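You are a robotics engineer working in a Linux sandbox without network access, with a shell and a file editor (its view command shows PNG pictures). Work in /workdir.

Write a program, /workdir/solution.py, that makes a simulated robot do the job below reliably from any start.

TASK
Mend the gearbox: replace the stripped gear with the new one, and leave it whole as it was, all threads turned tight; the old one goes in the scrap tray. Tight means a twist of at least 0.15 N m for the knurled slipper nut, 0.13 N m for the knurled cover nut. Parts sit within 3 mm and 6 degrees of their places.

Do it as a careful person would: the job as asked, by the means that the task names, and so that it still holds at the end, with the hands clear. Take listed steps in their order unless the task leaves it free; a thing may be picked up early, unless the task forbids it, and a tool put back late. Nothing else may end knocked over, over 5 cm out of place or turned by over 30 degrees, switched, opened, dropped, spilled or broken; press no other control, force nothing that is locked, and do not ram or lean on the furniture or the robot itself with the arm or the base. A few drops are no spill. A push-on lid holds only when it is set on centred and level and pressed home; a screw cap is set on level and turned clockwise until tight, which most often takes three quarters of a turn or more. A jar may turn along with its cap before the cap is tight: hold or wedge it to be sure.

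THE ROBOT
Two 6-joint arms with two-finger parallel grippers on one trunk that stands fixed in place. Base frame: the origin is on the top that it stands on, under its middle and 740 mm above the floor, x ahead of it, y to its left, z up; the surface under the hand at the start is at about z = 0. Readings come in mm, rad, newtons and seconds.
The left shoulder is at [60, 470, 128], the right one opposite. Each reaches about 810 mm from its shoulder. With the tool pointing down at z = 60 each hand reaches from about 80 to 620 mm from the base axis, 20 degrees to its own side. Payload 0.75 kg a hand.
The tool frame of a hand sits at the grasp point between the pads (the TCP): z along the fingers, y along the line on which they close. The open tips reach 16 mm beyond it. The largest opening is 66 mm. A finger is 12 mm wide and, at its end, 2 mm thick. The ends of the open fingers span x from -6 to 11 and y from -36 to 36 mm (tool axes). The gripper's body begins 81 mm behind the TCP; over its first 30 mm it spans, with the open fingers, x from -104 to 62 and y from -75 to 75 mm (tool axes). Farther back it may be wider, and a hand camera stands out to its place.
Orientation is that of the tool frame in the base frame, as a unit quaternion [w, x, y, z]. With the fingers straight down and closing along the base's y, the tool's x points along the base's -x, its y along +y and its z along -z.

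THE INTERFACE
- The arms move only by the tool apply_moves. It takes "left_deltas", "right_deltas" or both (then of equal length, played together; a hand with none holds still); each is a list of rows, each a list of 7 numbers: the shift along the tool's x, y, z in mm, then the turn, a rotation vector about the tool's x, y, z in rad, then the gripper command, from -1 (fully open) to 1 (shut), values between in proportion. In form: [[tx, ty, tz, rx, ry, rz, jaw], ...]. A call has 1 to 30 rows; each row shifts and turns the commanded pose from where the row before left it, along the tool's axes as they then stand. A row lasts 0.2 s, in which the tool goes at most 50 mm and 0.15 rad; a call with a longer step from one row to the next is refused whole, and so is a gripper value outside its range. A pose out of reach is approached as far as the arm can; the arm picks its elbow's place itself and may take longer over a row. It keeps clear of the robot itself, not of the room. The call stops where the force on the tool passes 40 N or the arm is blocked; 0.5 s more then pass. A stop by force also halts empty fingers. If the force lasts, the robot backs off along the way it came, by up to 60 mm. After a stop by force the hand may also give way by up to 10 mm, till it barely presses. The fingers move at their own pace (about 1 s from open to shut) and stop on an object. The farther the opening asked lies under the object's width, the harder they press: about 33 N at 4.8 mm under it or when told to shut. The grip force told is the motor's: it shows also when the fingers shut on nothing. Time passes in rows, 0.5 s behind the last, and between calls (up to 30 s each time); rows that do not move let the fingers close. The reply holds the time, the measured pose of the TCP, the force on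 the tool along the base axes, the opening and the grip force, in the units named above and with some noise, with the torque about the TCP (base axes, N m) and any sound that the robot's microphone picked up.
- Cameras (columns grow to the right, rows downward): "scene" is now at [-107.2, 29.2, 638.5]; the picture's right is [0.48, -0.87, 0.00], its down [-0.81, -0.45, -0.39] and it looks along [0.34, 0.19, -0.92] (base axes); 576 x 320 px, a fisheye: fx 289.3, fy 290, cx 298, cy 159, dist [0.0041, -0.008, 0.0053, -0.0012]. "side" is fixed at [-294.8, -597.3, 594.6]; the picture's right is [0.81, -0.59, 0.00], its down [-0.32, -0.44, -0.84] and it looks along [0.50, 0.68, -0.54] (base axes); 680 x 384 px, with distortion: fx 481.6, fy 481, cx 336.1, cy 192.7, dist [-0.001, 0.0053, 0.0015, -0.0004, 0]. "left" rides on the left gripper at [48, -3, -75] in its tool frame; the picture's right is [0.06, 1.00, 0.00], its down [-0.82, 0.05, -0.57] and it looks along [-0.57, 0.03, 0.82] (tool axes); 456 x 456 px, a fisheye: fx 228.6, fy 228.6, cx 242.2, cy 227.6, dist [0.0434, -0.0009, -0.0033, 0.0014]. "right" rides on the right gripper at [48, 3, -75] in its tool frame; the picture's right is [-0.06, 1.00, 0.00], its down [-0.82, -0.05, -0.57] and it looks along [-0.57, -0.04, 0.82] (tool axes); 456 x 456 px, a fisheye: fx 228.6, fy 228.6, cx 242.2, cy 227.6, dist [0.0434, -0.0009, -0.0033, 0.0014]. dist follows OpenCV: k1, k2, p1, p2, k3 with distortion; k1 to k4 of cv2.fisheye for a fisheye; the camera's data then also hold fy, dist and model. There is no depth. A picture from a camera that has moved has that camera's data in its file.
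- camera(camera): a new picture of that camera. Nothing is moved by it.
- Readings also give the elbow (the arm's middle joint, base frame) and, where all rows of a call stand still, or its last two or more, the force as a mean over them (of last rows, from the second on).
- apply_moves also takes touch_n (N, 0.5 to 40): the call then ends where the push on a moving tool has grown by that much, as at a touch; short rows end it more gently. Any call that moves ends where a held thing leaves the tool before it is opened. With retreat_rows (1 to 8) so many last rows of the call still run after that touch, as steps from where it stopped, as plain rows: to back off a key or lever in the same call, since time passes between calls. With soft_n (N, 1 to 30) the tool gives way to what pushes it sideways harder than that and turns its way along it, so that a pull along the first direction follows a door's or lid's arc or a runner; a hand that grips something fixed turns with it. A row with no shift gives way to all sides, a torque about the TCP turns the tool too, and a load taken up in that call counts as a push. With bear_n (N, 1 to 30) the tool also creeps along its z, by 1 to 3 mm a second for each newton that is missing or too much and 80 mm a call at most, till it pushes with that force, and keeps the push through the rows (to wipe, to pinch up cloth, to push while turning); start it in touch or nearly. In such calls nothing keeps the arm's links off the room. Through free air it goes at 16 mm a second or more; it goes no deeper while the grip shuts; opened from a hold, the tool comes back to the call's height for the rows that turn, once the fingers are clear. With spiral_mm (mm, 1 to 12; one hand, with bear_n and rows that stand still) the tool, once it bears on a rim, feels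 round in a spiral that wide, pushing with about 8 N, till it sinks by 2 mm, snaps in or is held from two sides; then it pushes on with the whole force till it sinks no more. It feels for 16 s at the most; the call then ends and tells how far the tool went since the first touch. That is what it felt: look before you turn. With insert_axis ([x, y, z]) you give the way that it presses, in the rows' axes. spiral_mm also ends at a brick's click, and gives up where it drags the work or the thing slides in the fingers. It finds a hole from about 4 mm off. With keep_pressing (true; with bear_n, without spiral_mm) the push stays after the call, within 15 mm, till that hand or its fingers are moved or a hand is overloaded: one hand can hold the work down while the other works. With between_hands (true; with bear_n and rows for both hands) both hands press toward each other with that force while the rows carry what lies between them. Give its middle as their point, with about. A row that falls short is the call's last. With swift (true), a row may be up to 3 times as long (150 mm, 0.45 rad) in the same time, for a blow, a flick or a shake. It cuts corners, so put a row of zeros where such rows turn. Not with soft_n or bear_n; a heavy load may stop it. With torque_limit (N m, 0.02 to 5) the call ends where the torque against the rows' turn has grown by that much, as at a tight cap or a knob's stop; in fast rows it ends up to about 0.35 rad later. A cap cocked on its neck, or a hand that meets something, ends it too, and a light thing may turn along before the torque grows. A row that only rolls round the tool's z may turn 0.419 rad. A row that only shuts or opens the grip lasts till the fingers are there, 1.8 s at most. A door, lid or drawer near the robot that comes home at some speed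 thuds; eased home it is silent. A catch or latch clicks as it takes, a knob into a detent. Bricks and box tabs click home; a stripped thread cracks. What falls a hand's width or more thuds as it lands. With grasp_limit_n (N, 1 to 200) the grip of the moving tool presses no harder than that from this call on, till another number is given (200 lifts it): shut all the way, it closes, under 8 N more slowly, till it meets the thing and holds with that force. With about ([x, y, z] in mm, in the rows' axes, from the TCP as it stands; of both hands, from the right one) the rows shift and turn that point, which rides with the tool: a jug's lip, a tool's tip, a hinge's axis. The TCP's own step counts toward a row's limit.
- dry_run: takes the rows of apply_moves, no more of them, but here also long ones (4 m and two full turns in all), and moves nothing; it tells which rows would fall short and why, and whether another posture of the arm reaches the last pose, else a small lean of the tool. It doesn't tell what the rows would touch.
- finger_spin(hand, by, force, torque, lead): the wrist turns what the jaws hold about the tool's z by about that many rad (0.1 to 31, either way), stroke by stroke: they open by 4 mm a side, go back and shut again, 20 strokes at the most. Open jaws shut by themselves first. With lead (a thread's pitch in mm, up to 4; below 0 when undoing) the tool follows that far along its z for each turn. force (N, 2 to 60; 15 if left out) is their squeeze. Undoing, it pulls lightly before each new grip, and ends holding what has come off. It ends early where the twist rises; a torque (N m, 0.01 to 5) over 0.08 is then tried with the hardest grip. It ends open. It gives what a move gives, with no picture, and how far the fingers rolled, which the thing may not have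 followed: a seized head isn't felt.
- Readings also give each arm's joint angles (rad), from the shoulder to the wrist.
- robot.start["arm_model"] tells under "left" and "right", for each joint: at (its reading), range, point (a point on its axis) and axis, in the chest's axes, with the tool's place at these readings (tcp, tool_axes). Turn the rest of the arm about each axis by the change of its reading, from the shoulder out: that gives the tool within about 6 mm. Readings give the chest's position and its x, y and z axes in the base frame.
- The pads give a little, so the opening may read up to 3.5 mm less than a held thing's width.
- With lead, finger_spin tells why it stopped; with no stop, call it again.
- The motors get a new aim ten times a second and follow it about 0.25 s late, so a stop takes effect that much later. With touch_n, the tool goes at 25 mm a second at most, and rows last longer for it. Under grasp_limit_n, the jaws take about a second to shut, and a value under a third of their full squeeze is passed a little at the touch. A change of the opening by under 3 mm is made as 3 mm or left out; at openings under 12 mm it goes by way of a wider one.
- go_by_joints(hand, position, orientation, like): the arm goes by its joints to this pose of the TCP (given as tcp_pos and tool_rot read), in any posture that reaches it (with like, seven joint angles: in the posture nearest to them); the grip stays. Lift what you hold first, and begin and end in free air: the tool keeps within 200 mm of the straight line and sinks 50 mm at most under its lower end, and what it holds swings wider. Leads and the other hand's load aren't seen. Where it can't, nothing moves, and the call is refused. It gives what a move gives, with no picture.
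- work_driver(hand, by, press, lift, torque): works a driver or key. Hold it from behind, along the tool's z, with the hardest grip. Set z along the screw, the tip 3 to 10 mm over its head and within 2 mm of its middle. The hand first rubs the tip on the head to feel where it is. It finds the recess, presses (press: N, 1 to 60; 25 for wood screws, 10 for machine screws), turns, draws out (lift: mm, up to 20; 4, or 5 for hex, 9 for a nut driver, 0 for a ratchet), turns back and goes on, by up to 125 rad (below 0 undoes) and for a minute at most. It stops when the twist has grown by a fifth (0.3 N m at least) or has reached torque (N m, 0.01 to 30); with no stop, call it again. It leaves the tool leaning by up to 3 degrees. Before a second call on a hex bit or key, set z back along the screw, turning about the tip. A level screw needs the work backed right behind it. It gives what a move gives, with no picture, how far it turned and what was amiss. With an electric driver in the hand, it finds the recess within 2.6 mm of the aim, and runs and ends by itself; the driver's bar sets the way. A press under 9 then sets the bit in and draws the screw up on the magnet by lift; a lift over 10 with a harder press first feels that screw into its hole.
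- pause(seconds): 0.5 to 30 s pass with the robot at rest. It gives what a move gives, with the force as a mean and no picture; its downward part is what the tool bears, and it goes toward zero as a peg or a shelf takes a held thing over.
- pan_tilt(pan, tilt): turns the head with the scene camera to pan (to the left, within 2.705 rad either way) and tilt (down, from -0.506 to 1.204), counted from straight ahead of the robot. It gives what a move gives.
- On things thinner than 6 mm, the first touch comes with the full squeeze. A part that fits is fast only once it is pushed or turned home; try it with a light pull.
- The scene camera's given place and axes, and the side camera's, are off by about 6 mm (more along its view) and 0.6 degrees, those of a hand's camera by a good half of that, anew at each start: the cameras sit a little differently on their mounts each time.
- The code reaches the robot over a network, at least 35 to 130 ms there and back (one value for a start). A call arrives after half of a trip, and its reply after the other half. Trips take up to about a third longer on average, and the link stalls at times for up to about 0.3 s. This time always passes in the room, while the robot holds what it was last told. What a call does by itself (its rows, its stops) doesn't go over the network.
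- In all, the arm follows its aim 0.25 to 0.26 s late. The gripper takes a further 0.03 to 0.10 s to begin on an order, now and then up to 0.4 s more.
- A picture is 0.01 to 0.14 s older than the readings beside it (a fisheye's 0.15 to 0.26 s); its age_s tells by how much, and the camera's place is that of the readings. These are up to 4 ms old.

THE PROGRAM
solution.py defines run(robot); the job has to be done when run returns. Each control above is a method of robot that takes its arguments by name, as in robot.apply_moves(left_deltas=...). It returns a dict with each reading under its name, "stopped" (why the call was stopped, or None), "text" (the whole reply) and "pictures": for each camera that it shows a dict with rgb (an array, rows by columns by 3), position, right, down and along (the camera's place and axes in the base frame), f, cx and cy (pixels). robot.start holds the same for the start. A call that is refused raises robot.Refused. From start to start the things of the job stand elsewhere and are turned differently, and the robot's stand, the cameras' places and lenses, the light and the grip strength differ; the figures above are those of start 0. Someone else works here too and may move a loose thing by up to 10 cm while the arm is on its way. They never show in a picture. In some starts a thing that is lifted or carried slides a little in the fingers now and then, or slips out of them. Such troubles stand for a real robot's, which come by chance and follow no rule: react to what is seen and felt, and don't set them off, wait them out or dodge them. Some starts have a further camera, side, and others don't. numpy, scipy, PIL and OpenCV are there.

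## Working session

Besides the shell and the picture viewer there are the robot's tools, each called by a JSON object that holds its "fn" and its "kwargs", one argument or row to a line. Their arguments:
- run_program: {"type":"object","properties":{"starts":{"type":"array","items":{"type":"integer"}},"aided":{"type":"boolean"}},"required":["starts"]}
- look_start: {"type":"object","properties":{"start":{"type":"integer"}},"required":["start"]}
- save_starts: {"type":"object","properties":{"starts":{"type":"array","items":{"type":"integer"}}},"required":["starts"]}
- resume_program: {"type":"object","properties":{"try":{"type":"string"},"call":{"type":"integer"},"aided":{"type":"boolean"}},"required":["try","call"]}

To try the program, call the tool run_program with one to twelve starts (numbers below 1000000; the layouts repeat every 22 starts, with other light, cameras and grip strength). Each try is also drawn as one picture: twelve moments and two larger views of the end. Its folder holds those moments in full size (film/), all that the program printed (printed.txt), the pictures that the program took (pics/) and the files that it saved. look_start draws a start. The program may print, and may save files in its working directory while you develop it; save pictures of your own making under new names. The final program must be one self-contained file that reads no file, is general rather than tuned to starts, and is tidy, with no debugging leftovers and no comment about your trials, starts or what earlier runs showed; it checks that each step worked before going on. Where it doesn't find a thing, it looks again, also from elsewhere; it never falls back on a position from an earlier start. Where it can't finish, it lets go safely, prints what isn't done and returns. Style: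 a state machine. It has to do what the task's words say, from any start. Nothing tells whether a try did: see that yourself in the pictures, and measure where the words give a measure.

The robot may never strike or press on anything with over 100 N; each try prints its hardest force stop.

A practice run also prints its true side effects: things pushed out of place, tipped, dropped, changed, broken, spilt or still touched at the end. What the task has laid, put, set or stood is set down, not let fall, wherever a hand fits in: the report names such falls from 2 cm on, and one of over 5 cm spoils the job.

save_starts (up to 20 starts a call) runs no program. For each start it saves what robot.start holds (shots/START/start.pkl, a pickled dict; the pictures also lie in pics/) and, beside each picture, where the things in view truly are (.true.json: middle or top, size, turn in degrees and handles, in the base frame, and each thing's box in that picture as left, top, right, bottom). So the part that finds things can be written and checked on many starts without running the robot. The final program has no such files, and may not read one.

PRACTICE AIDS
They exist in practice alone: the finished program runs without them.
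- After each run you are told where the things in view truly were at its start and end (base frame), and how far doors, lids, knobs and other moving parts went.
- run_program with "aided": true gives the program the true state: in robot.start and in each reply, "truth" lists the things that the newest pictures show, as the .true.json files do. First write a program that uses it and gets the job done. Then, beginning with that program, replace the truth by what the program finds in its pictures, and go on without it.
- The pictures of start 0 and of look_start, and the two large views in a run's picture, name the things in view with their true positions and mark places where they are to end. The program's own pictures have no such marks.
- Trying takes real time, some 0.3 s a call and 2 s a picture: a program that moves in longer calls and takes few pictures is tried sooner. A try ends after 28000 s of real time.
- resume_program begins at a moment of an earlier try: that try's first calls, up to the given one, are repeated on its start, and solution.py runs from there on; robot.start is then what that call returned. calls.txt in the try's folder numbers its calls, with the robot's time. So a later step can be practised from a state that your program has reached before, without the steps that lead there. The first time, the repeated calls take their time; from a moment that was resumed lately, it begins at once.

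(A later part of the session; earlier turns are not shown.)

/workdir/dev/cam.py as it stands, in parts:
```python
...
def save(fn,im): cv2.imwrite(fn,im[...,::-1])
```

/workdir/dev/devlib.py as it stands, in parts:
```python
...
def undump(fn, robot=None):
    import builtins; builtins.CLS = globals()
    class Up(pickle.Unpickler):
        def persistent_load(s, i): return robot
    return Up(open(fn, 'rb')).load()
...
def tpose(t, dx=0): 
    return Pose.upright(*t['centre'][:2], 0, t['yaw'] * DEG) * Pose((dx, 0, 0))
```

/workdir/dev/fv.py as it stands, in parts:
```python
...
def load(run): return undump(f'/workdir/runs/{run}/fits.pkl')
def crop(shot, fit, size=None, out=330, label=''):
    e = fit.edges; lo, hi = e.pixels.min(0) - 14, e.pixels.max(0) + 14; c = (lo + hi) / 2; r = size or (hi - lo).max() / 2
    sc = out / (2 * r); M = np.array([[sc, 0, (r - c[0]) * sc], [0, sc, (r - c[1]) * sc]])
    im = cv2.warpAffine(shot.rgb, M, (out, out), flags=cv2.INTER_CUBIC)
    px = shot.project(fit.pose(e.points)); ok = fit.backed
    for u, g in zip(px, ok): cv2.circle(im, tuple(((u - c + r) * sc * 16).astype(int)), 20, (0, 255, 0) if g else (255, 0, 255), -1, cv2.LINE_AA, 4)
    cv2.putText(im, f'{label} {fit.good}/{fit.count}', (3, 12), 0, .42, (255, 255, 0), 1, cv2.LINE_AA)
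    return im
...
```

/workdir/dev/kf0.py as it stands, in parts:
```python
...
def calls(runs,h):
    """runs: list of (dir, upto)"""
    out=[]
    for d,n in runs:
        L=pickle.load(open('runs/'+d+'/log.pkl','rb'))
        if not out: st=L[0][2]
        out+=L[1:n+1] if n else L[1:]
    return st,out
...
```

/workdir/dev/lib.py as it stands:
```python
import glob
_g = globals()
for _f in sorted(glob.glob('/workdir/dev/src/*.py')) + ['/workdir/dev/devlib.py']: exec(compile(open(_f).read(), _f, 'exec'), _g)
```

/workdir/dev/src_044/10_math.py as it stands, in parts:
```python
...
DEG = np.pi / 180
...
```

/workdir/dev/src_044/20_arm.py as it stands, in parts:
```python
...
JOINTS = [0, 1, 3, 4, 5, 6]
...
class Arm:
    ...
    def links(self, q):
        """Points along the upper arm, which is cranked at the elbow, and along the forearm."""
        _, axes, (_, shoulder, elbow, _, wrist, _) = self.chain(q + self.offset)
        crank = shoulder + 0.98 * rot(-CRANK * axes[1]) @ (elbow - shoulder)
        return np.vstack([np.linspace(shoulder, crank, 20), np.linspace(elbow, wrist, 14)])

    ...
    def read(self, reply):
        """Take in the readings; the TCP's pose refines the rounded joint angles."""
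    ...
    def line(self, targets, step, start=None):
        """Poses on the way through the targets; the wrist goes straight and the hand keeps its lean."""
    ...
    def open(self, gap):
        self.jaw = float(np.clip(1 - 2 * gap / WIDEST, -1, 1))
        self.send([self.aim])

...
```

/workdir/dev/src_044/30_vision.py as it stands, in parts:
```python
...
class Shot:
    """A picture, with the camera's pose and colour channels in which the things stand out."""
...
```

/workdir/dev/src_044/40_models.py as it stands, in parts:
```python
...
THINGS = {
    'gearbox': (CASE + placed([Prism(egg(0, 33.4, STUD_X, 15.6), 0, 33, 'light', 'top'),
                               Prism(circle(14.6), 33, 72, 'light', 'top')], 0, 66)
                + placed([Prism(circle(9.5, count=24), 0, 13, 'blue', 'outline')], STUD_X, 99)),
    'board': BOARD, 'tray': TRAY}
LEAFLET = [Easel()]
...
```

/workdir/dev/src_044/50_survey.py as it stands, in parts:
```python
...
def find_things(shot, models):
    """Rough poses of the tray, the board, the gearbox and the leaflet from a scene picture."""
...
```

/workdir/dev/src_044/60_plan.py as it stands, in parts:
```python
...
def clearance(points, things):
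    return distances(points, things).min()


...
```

{"fn": "run_program", "kwargs": {
  "starts": [198,199,200,201,202,203,204,205,206,207,208,209]
}}

```text
start 198: the program ran to its end; ended at 1786 s after 978 calls; force stops 0; side effects: none; picture: runs/044_start198/film.png
truly, at the start (base frame, mm): gearbox case middle [175.0, 26.0, 65.0], turned -102.0 degrees; new gear middle [114.0, 275.0, 12.0], turned -89.0 degrees; clutch cover middle [170.0, 4.0, 102.0], turned -102.0 degrees; knurled cover nut middle [163.0, -32.0, 105.0], turned -102.0 degrees; scrap tray top [100.0, -227.0, 4.0], turned -106.0 degrees; leaflet middle [379.0, 0.0, 133.0], turned -91.0 degrees; scrap tray middle [100.0, -227.0, 14.0], turned -106.0 degrees; ribbed board middle [115.0, 227.0, 7.0], turned -89.0 degrees
truly, at the end (base frame, mm): gearbox case middle [175.0, 26.0, 65.0], turned -102.0 degrees; new gear middle [174.0, 23.0, 80.0], turned -101.0 degrees; clutch cover middle [169.0, 5.0, 102.0], turned -102.0 degrees; knurled cover nut middle [162.0, -32.0, 105.0], turned -33.0 degrees; stripped gear middle [100.0, -224.0, 10.0], turned -69.0 degrees; scrap tray top [101.0, -221.0, 4.0], turned -106.0 degrees; sensor plug middle [235.0, 485.0, 6.0], turned 90.0 degrees; sensor lead middle [338.0, 506.0, 3.0]; sensor plug middle [235.0, 527.0, 6.0], turned 90.0 degrees; blue phase plug middle [232.0, 571.0, 6.0], turned 90.0 degrees; blue phase lead middle [338.0, 592.0, 3.0]; blue phase plug middle [232.0, 613.0, 6.0], turned 90.0 degrees; ribbed board middle [115.0, 227.0, 7.0], turned -89.0 degrees; scrap tray middle [101.0, -221.0, 14.0], turned -106.0 degrees; leaflet middle [379.0, 0.0, 133.0], turned -91.0 degrees
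pick up (slipper nut): it is not where it was
The gear is replaced, both nuts are tight and the old gear lies in the scrap tray.

start 199: the program ran to its end; ended at 1337 s after 665 calls; force stops 0; side effects: none; picture: runs/044_start199/film.png
truly, at the start (base frame, mm): gearbox case middle [201.0, 67.0, 65.0], turned -101.0 degrees; new gear middle [121.0, 309.0, 12.0], turned -76.0 degrees; clutch cover middle [197.0, 45.0, 102.0], turned -101.0 degrees; knurled cover nut middle [190.0, 9.0, 105.0], turned -101.0 degrees; scrap tray top [180.0, -191.0, 4.0], turned -65.0 degrees; leaflet middle [396.0, 21.0, 133.0], turned -95.0 degrees; scrap tray middle [180.0, -191.0, 14.0], turned -65.0 degrees; ribbed board middle [133.0, 262.0, 7.0], turned -76.0 degrees; sensor plug middle [285.0, 535.0, 6.0], turned 90.0 degrees
truly, at the end (base frame, mm): gearbox case middle [200.0, 67.0, 65.0], turned -101.0 degrees; new gear middle [200.0, 63.0, 80.0], turned -111.0 degrees; clutch cover middle [195.0, 46.0, 102.0], turned -101.0 degrees; knurled cover nut middle [189.0, 9.0, 105.0], turned -176.0 degrees; stripped gear middle [181.0, -188.0, 10.0], turned -10.0 degrees; scrap tray top [178.0, -187.0, 4.0], turned -65.0 degrees; sensor plug middle [285.0, 535.0, 6.0], turned 90.0 degrees; sensor plug middle [285.0, 577.0, 6.0], turned 90.0 degrees; ribbed board middle [134.0, 263.0, 7.0], turned -76.0 degrees; sensor lead middle [388.0, 556.0, 3.0]; scrap tray middle [178.0, -187.0, 14.0], turned -65.0 degrees; blue phase plug middle [282.0, 621.0, 6.0], turned 90.0 degrees; blue phase plug middle [282.0, 663.0, 6.0], turned 90.0 degrees; blue phase lead middle [388.0, 642.0, 3.0]; leaflet middle [396.0, 21.0, 133.0], turned -95.0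 degrees
The gear is replaced, both nuts are tight and the old gear lies in the scrap tray.

start 200: the program ran to its end; ended at 2205 s after 1282 calls; force stops 0; side effects: none; picture: runs/044_start200/film.png
truly, at the start (base frame, mm): gearbox case middle [180.0, 10.0, 65.0], turned -121.0 degrees; new gear middle [158.0, 324.0, 12.0], turned -91.0 degrees; clutch cover middle [168.0, -9.0, 102.0], turned -121.0 degrees; knurled cover nut middle [149.0, -41.0, 105.0], turned -121.0 degrees; scrap tray top [221.0, -237.0, 4.0], turned -112.0 degrees; leaflet middle [418.0, 117.0, 133.0], turned -87.0 degrees; scrap tray middle [221.0, -237.0, 14.0], turned -112.0 degrees; ribbed board middle [157.0, 276.0, 7.0], turned -91.0 degrees
truly, at the end (base frame, mm): gearbox case middle [180.0, 10.0, 65.0], turned -121.0 degrees; new gear middle [178.0, 7.0, 80.0], turned 176.0 degrees; friction disc middle [178.0, 7.0, 88.0], turned -122.0 degrees; pressure plate middle [178.0, 7.0, 95.0], turned -112.0 degrees; slipper spring middle [178.0, 7.0, 107.0], turned -124.0 degrees; clutch cover middle [169.0, -9.0, 102.0], turned -123.0 degrees; knurled cover nut middle [149.0, -41.0, 105.0], turned -76.0 degrees; stripped gear middle [219.0, -233.0, 10.0], turned 55.0 degrees; scrap tray top [222.0, -230.0, 4.0], turned -112.0 degrees; sensor plug middle [284.0, 535.0, 6.0], turned 90.0 degrees; scrap tray middle [222.0, -230.0, 14.0], turned -112.0 degrees; ribbed board middle [157.0, 275.0, 7.0], turned -90.0 degrees; sensor plug middle [284.0, 577.0, 6.0], turned 90.0 degrees; sensor lead middle [388.0, 556.0, 3.0]; leaflet middle [418.0, 117.0, 133.0], turned -87.0 degrees; blue phase plug middle [282.0, 621.0, 6.0], turned 90.0 degrees
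The gear is replaced, both nuts are tight and the old gear lies in the scrap tray.

start 201: the program ran to its end; ended at 1439 s after 750 calls; force stops 0; side effects: none; picture: runs/044_start201/film.png
truly, at the start (base frame, mm): gearbox case middle [182.0, 32.0, 65.0], turned -101.0 degrees; new gear middle [115.0, 300.0, 12.0], turned -89.0 degrees; clutch cover middle [178.0, 10.0, 102.0], turned -101.0 degrees; knurled cover nut middle [171.0, -26.0, 105.0], turned -101.0 degrees; scrap tray top [135.0, -229.0, 4.0], turned -112.0 degrees; leaflet middle [361.0, -29.0, 133.0], turned -89.0 degrees; scrap tray middle [135.0, -229.0, 14.0], turned -112.0 degrees; ribbed board middle [116.0, 252.0, 7.0], turned -89.0 degrees
truly, at the end (base frame, mm): gearbox case middle [182.0, 32.0, 65.0], turned -101.0 degrees; new gear middle [182.0, 29.0, 80.0], turned -100.0 degrees; slipper spring middle [182.0, 30.0, 107.0], turned -106.0 degrees; clutch cover middle [179.0, 11.0, 102.0], turned -102.0 degrees; knurled slipper nut middle [182.0, 29.0, 126.0], turned 145.0 degrees; knurled cover nut middle [171.0, -26.0, 105.0], turned 43.0 degrees; stripped gear middle [137.0, -230.0, 10.0], turned 74.0 degrees; scrap tray top [139.0, -226.0, 4.0], turned -112.0 degrees; sensor plug middle [235.0, 485.0, 6.0], turned 90.0 degrees; sensor lead middle [338.0, 506.0, 3.0]; sensor plug middle [235.0, 527.0, 6.0], turned 90.0 degrees; blue phase plug middle [232.0, 571.0, 6.0], turned 90.0 degrees; scrap tray middle [139.0, -226.0, 14.0], turned -112.0 degrees; blue phase lead middle [338.0, 592.0, 3.0]; ribbed board middle [115.0, 251.0, 7.0], turned -89.0 degrees; blue phase plug middle [232.0, 613.0, 6.0], turned 90.0 degrees
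The gear is replaced, both nuts are tight and the old gear lies in the scrap tray.

start 202: the program ran to its end; ended at 1491 s after 845 calls; force stops 0; side effects: none; picture: runs/044_start202/film.png
truly, at the start (base frame, mm): gearbox case middle [183.0, -38.0, 65.0], turned -114.0 degrees; new gear middle [176.0, 324.0, 12.0], turned -95.0 degrees; clutch cover middle [174.0, -58.0, 102.0], turned -114.0 degrees; knurled cover nut middle [159.0, -92.0, 105.0], turned -114.0 degrees; scrap tray top [193.0, -251.0, 4.0], turned -79.0 degrees; sensor lead middle [388.0, 556.0, 3.0]; scrap tray middle [193.0, -251.0, 14.0], turned -79.0 degrees; sensor plug middle [284.0, 535.0, 6.0], turned 90.0 degrees; sensor plug middle [284.0, 577.0, 6.0], turned 90.0 degrees; blue phase lead middle [388.0, 643.0, 3.0]; blue phase plug middle [282.0, 621.0, 6.0], turned 90.0 degrees; blue phase plug middle [282.0, 663.0, 6.0], turned 90.0 degrees; ribbed board middle [172.0, 276.0, 7.0], turned -95.0 degrees; leaflet middle [422.0, 79.0, 133.0], turned -87.0 degrees
truly, at the end (base frame, mm): gearbox case middle [183.0, -38.0, 65.0], turned -114.0 degrees; new gear middle [182.0, -41.0, 80.0], turned -143.0 degrees; friction disc middle [182.0, -41.0, 88.0], turned -101.0 degrees; slipper spring middle [183.0, -40.0, 107.0], turned -115.0 degrees; spring collar middle [182.0, -40.0, 117.0], turned 103.0 degrees; clutch cover middle [174.0, -57.0, 102.0], turned -114.0 degrees; knurled slipper nut middle [182.0, -40.0, 126.0], turned 135.0 degrees; knurled cover nut middle [159.0, -92.0, 105.0], turned -7.0 degrees; stripped gear middle [192.0, -250.0, 10.0], turned 87.0 degrees; scrap tray top [191.0, -246.0, 4.0], turned -79.0 degrees; sensor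 plug middle [284.0, 535.0, 6.0], turned 90.0 degrees; ribbed board middle [171.0, 276.0, 7.0], turned -95.0 degrees; scrap tray middle [191.0, -246.0, 14.0], turned -79.0 degrees; sensor plug middle [284.0, 577.0, 6.0], turned 90.0 degrees; sensor lead middle [388.0, 556.0, 3.0]; blue phase plug middle [282.0, 621.0, 6.0], turned 90.0 degrees
pick up (collar): it is not where it was
The gear is replaced, both nuts are tight and the old gear lies in the scrap tray.

start 203: the program ran to its end; ended at 1446 s after 821 calls; force stops 0; side effects: none; picture: runs/044_start203/film.png
truly, at the start (base frame, mm): gearbox case middle [390.0, -72.0, 65.0], turned 114.0 degrees; new gear middle [403.0, -373.0, 12.0], turned 94.0 degrees; clutch cover middle [381.0, -52.0, 102.0], turned 114.0 degrees; knurled cover nut middle [366.0, -18.0, 105.0], turned 114.0 degrees; scrap tray top [362.0, 215.0, 4.0], turned 77.0 degrees; leaflet middle [173.0, -110.0, 133.0], turned 88.0 degrees; scrap tray middle [362.0, 215.0, 14.0], turned 77.0 degrees; ribbed board middle [400.0, -325.0, 7.0], turned 94.0 degrees
truly, at the end (base frame, mm): gearbox case middle [386.0, -72.0, 65.0], turned 117.0 degrees; new gear middle [384.0, -70.0, 80.0], turned -164.0 degrees; clutch cover middle [375.0, -54.0, 102.0], turned 117.0 degrees; knurled cover nut middle [358.0, -20.0, 105.0], turned -146.0 degrees; stripped gear middle [363.0, 210.0, 10.0], turned 155.0 degrees; scrap tray top [362.0, 210.0, 4.0], turned 78.0 degrees; ribbed board middle [399.0, -324.0, 7.0], turned 93.0 degrees; scrap tray middle [362.0, 210.0, 14.0], turned 78.0 degrees; sensor plug middle [265.0, -585.0, 6.0], turned -90.0 degrees; leaflet middle [173.0, -110.0, 133.0], turned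 88.0 degrees; sensor plug middle [265.0, -627.0, 6.0], turned -90.0 degrees; sensor lead middle [161.0, -606.0, 3.0]; blue phase plug middle [268.0, -671.0, 6.0], turned -90.0 degrees; blue phase plug middle [268.0, -713.0, 6.0], turned -90.0 degrees; blue phase lead middle [162.0, -692.0, 3.0]
pick up (spring): it is not where it was
The gear is replaced, both nuts are tight and the old gear lies in the scrap tray.

start 204: the program ran to its end; ended at 1769 s after 976 calls; force stops 0; side effects: none; picture: runs/044_start204/film.png
truly, at the start (base frame, mm): gearbox case middle [181.0, 71.0, 65.0], turned -122.0 degrees; new gear middle [183.0, 331.0, 12.0], turned -90.0 degrees; clutch cover middle [169.0, 53.0, 102.0], turned -122.0 degrees; knurled cover nut middle [149.0, 21.0, 105.0], turned -122.0 degrees; scrap tray top [199.0, -212.0, 4.0], turned -92.0 degrees; leaflet middle [421.0, 94.0, 133.0], turned -95.0 degrees; scrap tray middle [199.0, -212.0, 14.0], turned -92.0 degrees; ribbed board middle [183.0, 283.0, 7.0], turned -90.0 degrees; sensor plug middle [284.0, 535.0, 6.0], turned 90.0 degrees
truly, at the end (base frame, mm): gearbox case middle [179.0, 72.0, 65.0], turned -124.0 degrees; new gear middle [177.0, 69.0, 80.0], turned -165.0 degrees; clutch cover middle [167.0, 54.0, 102.0], turned -125.0 degrees; knurled cover nut middle [146.0, 23.0, 105.0], turned -76.0 degrees; stripped gear middle [198.0, -206.0, 10.0], turned 138.0 degrees; scrap tray top [199.0, -205.0, 4.0], turned -93.0 degrees; sensor plug middle [284.0, 535.0, 6.0], turned 90.0 degrees; ribbed board middle [183.0, 283.0, 7.0], turned -90.0 degrees; sensor plug middle [284.0, 577.0, 6.0], turned 90.0 degrees; sensor lead middle [388.0, 556.0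, 3.0]; scrap tray middle [199.0, -205.0, 14.0], turned -93.0 degrees; blue phase plug middle [282.0, 621.0, 6.0], turned 90.0 degrees; leaflet middle [421.0, 94.0, 133.0], turned -95.0 degrees; blue phase plug middle [282.0, 663.0, 6.0], turned 90.0 degrees; blue phase lead middle [388.0, 643.0, 3.0]
The gear is replaced, both nuts are tight and the old gear lies in the scrap tray.

start 205: the program ran to its end; ended at 1542 s after 864 calls; force stops 0; side effects: none; picture: runs/044_start205/film.png
truly, at the start (base frame, mm): gearbox case middle [396.0, -58.0, 65.0], turned 116.0 degrees; new gear middle [380.0, -391.0, 12.0], turned 93.0 degrees; clutch cover middle [386.0, -38.0, 102.0], turned 116.0 degrees; knurled cover nut middle [370.0, -5.0, 105.0], turned 116.0 degrees; scrap tray top [354.0, 211.0, 4.0], turned 101.0 degrees; leaflet middle [177.0, -159.0, 133.0], turned 86.0 degrees; scrap tray middle [354.0, 211.0, 14.0], turned 101.0 degrees; ribbed board middle [377.0, -343.0, 7.0], turned 93.0 degrees
truly, at the end (base frame, mm): gearbox case middle [392.0, -59.0, 65.0], turned 119.0 degrees; new gear middle [390.0, -56.0, 80.0], turned -163.0 degrees; clutch cover middle [383.0, -39.0, 102.0], turned 120.0 degrees; knurled cover nut middle [363.0, -7.0, 105.0], turned 126.0 degrees; stripped gear middle [354.0, 216.0, 10.0], turned 3.0 degrees; scrap tray top [355.0, 216.0, 4.0], turned 101.0 degrees; ribbed board middle [377.0, -343.0, 7.0], turned 93.0 degrees; scrap tray middle [355.0, 216.0, 14.0], turned 101.0 degrees; leaflet middle [173.0, -141.0, 133.0], turned 85.0 degrees; sensor plug middle [265.0, -585.0, 6.0], turned -90.0 degrees; sensor plug middle [265.0, -627.0, 6.0], turned -90.0 degrees; sensor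 lead middle [162.0, -606.0, 3.0]; blue phase plug middle [268.0, -671.0, 6.0], turned -90.0 degrees; blue phase plug middle [268.0, -713.0, 6.0], turned -90.0 degrees; blue phase lead middle [162.0, -692.0, 3.0]
screw on (cover nut): the gearbox is not where it was
The gear is replaced, both nuts are tight and the old gear lies in the scrap tray.

start 206: the program ran to its end; ended at 2450 s after 1381 calls; force stops 0; side effects: none; picture: runs/044_start206/film.png
truly, at the start (base frame, mm): gearbox case middle [161.0, 13.0, 65.0], turned -108.0 degrees; new gear middle [139.0, 329.0, 12.0], turned -81.0 degrees; clutch cover middle [154.0, -8.0, 102.0], turned -108.0 degrees; knurled cover nut middle [142.0, -43.0, 105.0], turned -108.0 degrees; scrap tray top [161.0, -203.0, 4.0], turned -80.0 degrees; leaflet middle [421.0, 95.0, 133.0], turned -103.0 degrees; scrap tray middle [161.0, -203.0, 14.0], turned -80.0 degrees; ribbed board middle [146.0, 282.0, 7.0], turned -81.0 degrees
truly, at the end (base frame, mm): gearbox case middle [160.0, 13.0, 65.0], turned -108.0 degrees; new gear middle [159.0, 10.0, 80.0], turned -170.0 degrees; friction disc middle [159.0, 10.0, 88.0], turned -66.0 degrees; pressure plate middle [159.0, 10.0, 95.0], turned -109.0 degrees; clutch cover middle [153.0, -8.0, 102.0], turned -109.0 degrees; knurled slipper nut middle [160.0, 10.0, 126.0], turned -58.0 degrees; knurled cover nut middle [142.0, -43.0, 105.0], turned -92.0 degrees; stripped gear middle [159.0, -201.0, 10.0], turned 83.0 degrees; scrap tray top [160.0, -198.0, 4.0], turned -81.0 degrees; sensor plug middle [285.0, 535.0, 6.0], turned 90.0 degrees; ribbed board middle [147.0, 279.0, 7.0], turned -81.0 degrees; sensor plug middle [285.0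, 577.0, 6.0], turned 90.0 degrees; sensor lead middle [388.0, 556.0, 3.0]; scrap tray middle [160.0, -198.0, 14.0], turned -81.0 degrees; blue phase plug middle [282.0, 621.0, 6.0], turned 90.0 degrees; leaflet middle [421.0, 95.0, 133.0], turned -103.0 degrees
The gear is replaced, both nuts are tight and the old gear lies in the scrap tray.

start 207: the program ran to its end; ended at 2809 s after 1541 calls; force stops 0; side effects: none; picture: runs/044_start207/film.png
truly, at the start (base frame, mm): gearbox case middle [146.0, 24.0, 65.0], turned -115.0 degrees; new gear middle [163.0, 321.0, 12.0], turned -92.0 degrees; clutch cover middle [137.0, 4.0, 102.0], turned -115.0 degrees; knurled cover nut middle [121.0, -29.0, 105.0], turned -115.0 degrees; scrap tray top [109.0, -202.0, 4.0], turned -104.0 degrees; leaflet middle [412.0, 59.0, 133.0], turned -98.0 degrees; scrap tray middle [109.0, -202.0, 14.0], turned -104.0 degrees; ribbed board middle [162.0, 273.0, 7.0], turned -92.0 degrees
truly, at the end (base frame, mm): gearbox case middle [146.0, 24.0, 65.0], turned -115.0 degrees; new gear middle [145.0, 21.0, 80.0], turned -178.0 degrees; friction disc middle [145.0, 21.0, 88.0], turned -131.0 degrees; pressure plate middle [145.0, 20.0, 95.0], turned -143.0 degrees; spring collar middle [145.0, 21.0, 117.0], turned 105.0 degrees; clutch cover middle [138.0, 4.0, 102.0], turned -115.0 degrees; knurled slipper nut middle [145.0, 21.0, 126.0], turned -121.0 degrees; knurled cover nut middle [121.0, -30.0, 105.0], turned -106.0 degrees; stripped gear middle [109.0, -202.0, 10.0], turned -146.0 degrees; scrap tray top [111.0, -197.0, 4.0], turned -104.0 degrees; sensor plug middle [285.0, 535.0, 6.0], turned 90.0 degrees; ribbed board middle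 [160.0, 272.0, 7.0], turned -92.0 degrees; sensor plug middle [285.0, 577.0, 6.0], turned 90.0 degrees; sensor lead middle [388.0, 556.0, 3.0]; blue phase plug middle [282.0, 621.0, 6.0], turned 90.0 degrees; scrap tray middle [111.0, -197.0, 14.0], turned -104.0 degrees
pick up (pressure plate): it is not where it was
The gear is replaced, both nuts are tight and the old gear lies in the scrap tray.

start 208: the program ran to its end; ended at 1340 s after 689 calls; force stops 0; side effects: none; picture: runs/044_start208/film.png
truly, at the start (base frame, mm): gearbox case middle [192.0, -12.0, 65.0], turned -61.0 degrees; new gear middle [171.0, 240.0, 12.0], turned -85.0 degrees; clutch cover middle [203.0, -31.0, 102.0], turned -61.0 degrees; knurled cover nut middle [221.0, -64.0, 105.0], turned -61.0 degrees; scrap tray top [216.0, -298.0, 4.0], turned -111.0 degrees; leaflet middle [431.0, -66.0, 133.0], turned -94.0 degrees; scrap tray middle [216.0, -298.0, 14.0], turned -111.0 degrees; ribbed board middle [175.0, 192.0, 7.0], turned -85.0 degrees
truly, at the end (base frame, mm): gearbox case middle [192.0, -12.0, 65.0], turned -61.0 degrees; new gear middle [193.0, -15.0, 80.0], turned -83.0 degrees; friction disc middle [193.0, -15.0, 88.0], turned -80.0 degrees; pressure plate middle [193.0, -15.0, 95.0], turned -81.0 degrees; spring collar middle [193.0, -15.0, 117.0], turned -65.0 degrees; clutch cover middle [202.0, -32.0, 102.0], turned -60.0 degrees; knurled cover nut middle [221.0, -64.0, 105.0], turned 150.0 degrees; stripped gear middle [216.0, -298.0, 10.0], turned -26.0 degrees; scrap tray top [216.0, -294.0, 4.0], turned -111.0 degrees; sensor plug middle [285.0, 435.0, 6.0], turned 90.0 degrees; sensor plug middle [285.0, 477.0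, 6.0], turned 90.0 degrees; scrap tray middle [216.0, -294.0, 14.0], turned -111.0 degrees; sensor lead middle [388.0, 456.0, 3.0]; blue phase plug middle [282.0, 521.0, 6.0], turned 90.0 degrees; blue phase plug middle [282.0, 563.0, 6.0], turned 90.0 degrees; blue phase lead middle [388.0, 542.0, 3.0]
The gear is replaced, both nuts are tight and the old gear lies in the scrap tray.

start 209: the program ran to its end; ended at 1766 s after 955 calls; force stops 0; side effects: none; picture: runs/044_start209/film.png
truly, at the start (base frame, mm): gearbox case middle [383.0, -10.0, 65.0], turned 72.0 degrees; new gear middle [395.0, -380.0, 12.0], turned 86.0 degrees; clutch cover middle [390.0, 11.0, 102.0], turned 72.0 degrees; knurled cover nut middle [402.0, 46.0, 105.0], turned 72.0 degrees; scrap tray top [420.0, 199.0, 4.0], turned 74.0 degrees; leaflet middle [174.0, -138.0, 133.0], turned 89.0 degrees; scrap tray middle [420.0, 199.0, 14.0], turned 74.0 degrees; ribbed board middle [398.0, -332.0, 7.0], turned 86.0 degrees
truly, at the end (base frame, mm): gearbox case middle [380.0, -7.0, 65.0], turned 75.0 degrees; new gear middle [381.0, -4.0, 80.0], turned 146.0 degrees; clutch cover middle [386.0, 14.0, 102.0], turned 75.0 degrees; knurled cover nut middle [395.0, 50.0, 105.0], turned -14.0 degrees; stripped gear middle [417.0, 199.0, 10.0], turned -37.0 degrees; scrap tray top [420.0, 198.0, 4.0], turned 74.0 degrees; ribbed board middle [398.0, -333.0, 7.0], turned 86.0 degrees; sensor plug middle [265.0, -585.0, 6.0], turned -90.0 degrees; leaflet middle [174.0, -138.0, 133.0], turned 89.0 degrees; scrap tray middle [420.0, 198.0, 14.0], turned 74.0 degrees; sensor plug middle [265.0, -627.0, 6.0], turned -90.0 degrees; sensor lead middle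 [162.0, -606.0, 3.0]; blue phase plug middle [268.0, -671.0, 6.0], turned -90.0 degrees; blue phase plug middle [268.0, -713.0, 6.0], turned -90.0 degrees; blue phase lead middle [162.0, -692.0, 3.0]
The gear is replaced, both nuts are tight and the old gear lies in the scrap tray.
```

```bash
cd /workdir/runs; ls 044_start205 044_start205/film; ls 044_start205/pics | wc -l; ls 044_start205/pics | tail -4; for d in 03[6-9]* 04*; do :; done; grep -c . 044_start205/calls.txt; grep -n pan_tilt 044_start205/calls.txt
```

```text
044_start205:
calls.txt
film
film.png
pics
printed.txt
solution.py

044_start205/film:
00_0s.png
01_46s.png
02_101s.png
03_160s.png
04_254s.png
05_391s.png
06_546s.png
07_721s.png
08_891s.png
09_1101s.png
10_1357s.png
11_1542s.png
326
926_left.json
926_left.png
927_left.json
927_left.png
864
3:3 9.1 s pan_tilt
857:857 1527.5 s pan_tilt
```

View /workdir/runs/044_start205/film.png

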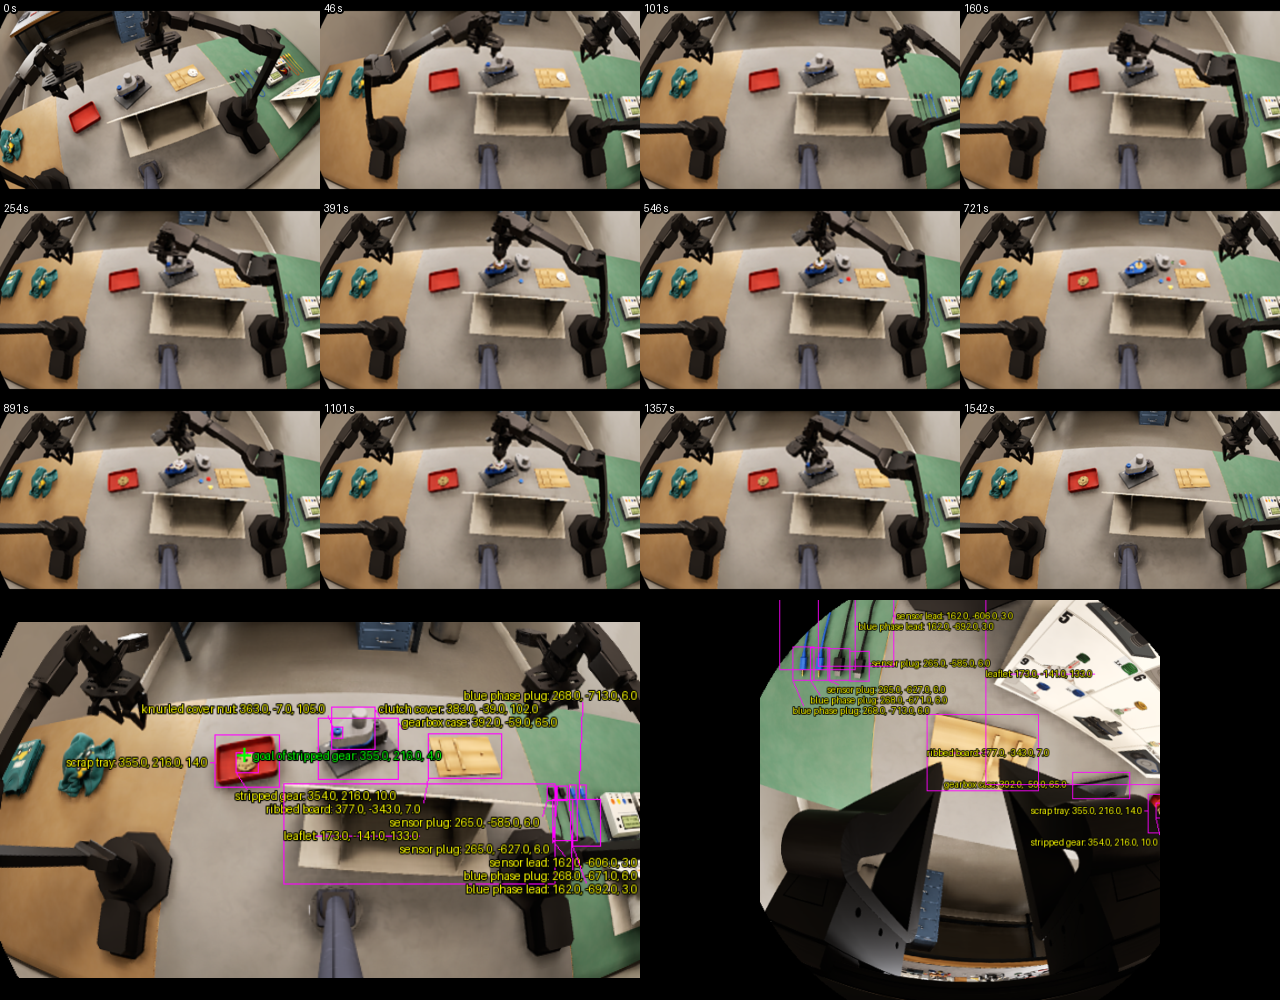

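```bash
cd /workdir/runs; python - <<'E'
from PIL import Image, ImageDraw
import glob, numpy as np
fs = sorted(glob.glob('044_start205/film/*.png'))[1:]
ims = []
for f in fs:
    im = Image.open(f).convert('RGB'); w, h = im.size
    c = im.crop((int(w * .42), int(h * .3), w, int(h * .85))).resize((400, 211)); d = ImageDraw.Draw(c); d.text((2, 2), f.split('_')[-1], fill='yellow'); d.line([(28, 40), (28, 211)], fill='cyan'); ims.append(np.array(c))
ims.append(ims[0] * 0)
Image.fromarray(np.vstack([np.hstack(ims[i:i + 3]) for i in range(0, 12, 3)])).save('/tmp/s.png')
# end views
ims = []
for d in sorted(glob.glob('044_*')):
    im = Image.open(sorted(glob.glob(d + '/film/*.png'))[-1]).convert('RGB'); w, h = im.size
    c = im.crop((int(w * .17), int(h * .2), int(w * .83), int(h * .8))).resize((420, 212), Image.LANCZOS); ImageDraw.Draw(c).text((2, 2), d, fill='yellow'); ims.append(np.array(c))
Image.fromarray(np.vstack([np.hstack(ims[i:i + 3]) for i in range(0, 12, 3)])).save('/tmp/e.png')
E
```

```text
(no output)
```

View /tmp/s.png

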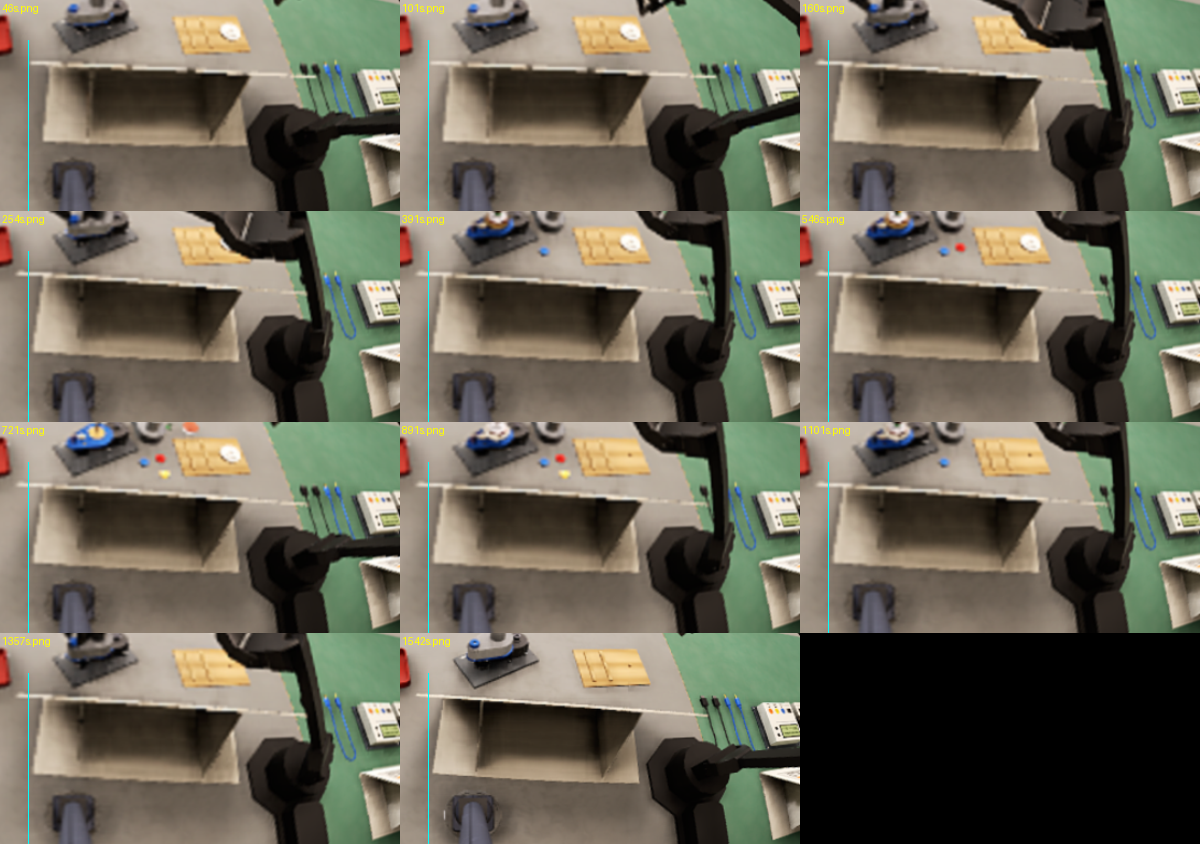

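View /tmp/e.png

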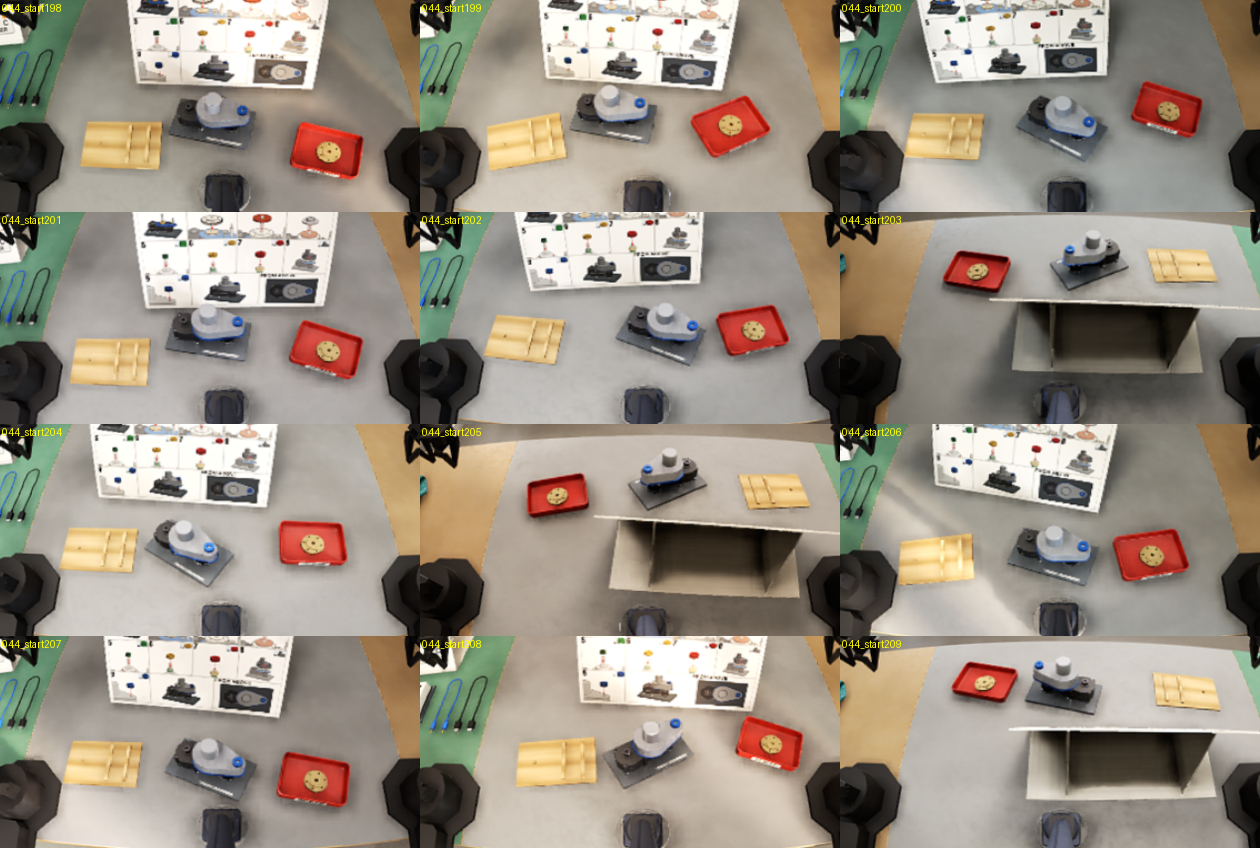

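```bash
cd /workdir/dev; export OMP_NUM_THREADS=1
cat > lf.py <<'E'
exec(open('/workdir/dev/fv.py').read().split("if __name__")[0])
import re
class R:
    class Refused(Exception): pass
# estimate in 205
for d in ('044_start205', '044_start203', '044_start209'):
    f = sorted(glob.glob(f'/workdir/runs/{d}/pics/*scene.png'), key=lambda b: int(os.path.basename(b).split('_')[0]))
    for base in f[:2]:
        j = json.load(open(base[:-4] + '.json')); j['rgb'] = np.array(Image.open(base).convert('RGB'))
        try: print(d, base[-14:], {k: (np.round(v.p[:2]), round(v.yaw / DEG, 1)) for k, v in find_things(Shot(j), THINGS).items()})
        except Trouble as e: print(d, base[-14:], e)
for d in sorted(glob.glob('/workdir/runs/0[34]*')):
    s = int(d.split('start')[1].split('_')[0]) if d.split('start')[1].isdigit() else -1
    if s % 22 not in (5, 7, 11, 13) or not os.path.exists(d + '/calls.pkl') or not os.path.exists(d + '/ck') or d[14:17] < '036': continue
    est = re.findall(r'leaflet \[(.*)\]', open(d + '/log.txt').read())
    C = pickle.load(open(d + '/calls.pkl', 'rb')); cks = sorted(glob.glob(d + '/ck/*.pkl'))
    if len(cks) < 3: continue
    J = undump(cks[2]); T = [t for _, _, r in C for t in r.get('truth', []) or [] if t['name'] == 'leaflet' and 'centre' in t]
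    if not T: continue
    true = tpose(T[0]); out = []
    for arm in J.arms:
        qs = [np.array(r[arm.side + '_joint angles'])[JOINTS] for n, _, r in C if n == 'apply_moves']
        L_ = np.vstack([arm.links(q) for q in qs])
        out.append((round(clearance(L_, [(LEAFLET, true)])), round(clearance(L_, [(LEAFLET, J.bench.places['leaflet'])]))))
    print(d[14:], s % 22, 'est err', est[:1], 'clear true/est', out, 'moved', np.round(np.array(T[-1]['centre']) - T[0]['centre'])[:2])
E
timeout 500 python lf.py 2>&1 | cut -c1-260 | head -40
```

```text
044_start205 /000_scene.png {'tray': (array([328., 206.]), np.float64(-78.4)), 'board': (array([ 353., -337.]), np.float64(-86.3)), 'gearbox': (array([370., -55.]), np.float64(115.6)), 'leaflet': (array([ 160., -160.]), np.float64(86.7))}
044_start205 /005_scene.png {'tray': (array([330., 202.]), np.float64(-78.3)), 'board': (array([ 357., -344.]), np.float64(-86.0)), 'gearbox': (array([373., -60.]), np.float64(116.3)), 'leaflet': (array([166., -95.]), np.float64(86.9))}
044_start203 /000_scene.png {'tray': (array([371., 219.]), np.float64(76.5)), 'board': (array([ 406., -318.]), np.float64(93.4)), 'gearbox': (array([397., -64.]), np.float64(114.2)), 'leaflet': (array([ 183., -105.]), np.float64(88.0))}
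044_start203 /005_scene.png {'tray': (array([371., 218.]), np.float64(76.6)), 'board': (array([ 407., -320.]), np.float64(-86.5)), 'gearbox': (array([396., -66.]), np.float64(113.9)), 'leaflet': (array([ 175., -106.]), np.float64(88.0))}
044_start209 /000_scene.png {'tray': (array([421., 198.]), np.float64(74.2)), 'board': (array([ 399., -330.]), np.float64(86.2)), 'gearbox': (array([386.,  -7.]), np.float64(71.9)), 'leaflet': (array([ 177., -138.]), np.float64(89.4))}
044_start209 /005_scene.png {'tray': (array([420., 199.]), np.float64(74.1)), 'board': (array([ 398., -330.]), np.float64(86.2)), 'gearbox': (array([385.,  -7.]), np.float64(71.9)), 'leaflet': (array([ 166., -137.]), np.float64(89.3))}
036_start27 5 est err ['-4.7 0.8 0.6'] clear true/est [(104, 111), (33, 35)] moved [0. 0.]
036_start33 11 est err ['1.6 -0.9 0.4'] clear true/est [(111, 111), (27, 25)] moved [0. 0.]
038_start49 5 est err ['2.6 -3.1 1.0'] clear true/est [(108, 111), (30, 26)] moved [0. 0.]
039_start29 7 est err ['-2.3 0.3 0.2'] clear true/est [(100, 101), (22, 22)] moved [0. 0.]
039_start35 13 est err ['-6.9 6.2 0.3'] clear true/est [(117, 125), (44, 50)] moved [0. 0.]
039_start55 11 est err ['-8.3 4.0 0.1'] clear true/est [(114, 110), (17, 21)] moved [-3.  2.]
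040_start115 5 est err ['2.0 1.6 -0.2'] clear true/est [(101, 99), (31, 33)] moved [0. 0.]
040_start35 13 est err ['-6.7 5.4 0.3'] clear true/est [(124, 130), (45, 51)] moved [0. 0.]
040_start55 11 est err ['-8.7 4.1 0.1'] clear true/est [(111, 108), (18, 25)] moved [-2.  1.]
041_start139 7 est err ['2.6 -1.3 -0.3'] clear true/est [(104, 105), (22, 21)] moved [0. 0.]
041_start143 11 est err ['-3.6 0.2 0.9'] clear true/est [(115, 114), (20, 19)] moved [0. 0.]
041_start145 13 est err ['4.0 1.5 -0.2'] clear true/est [(124, 122), (44, 46)] moved [0. 0.]
043_start181 5 est err ['-2.1 0.2 0.4'] clear true/est [(104, 108), (31, 31)] moved [0. 0.]
043_start187 11 est err ['-3.2 1.2 0.3'] clear true/est [(117, 116), (20, 21)] moved [-1.  0.]
043_start189 13 est err ['4.8 -2.0 0.6'] clear true/est [(124, 126), (41, 39)] moved [0. 0.]
```

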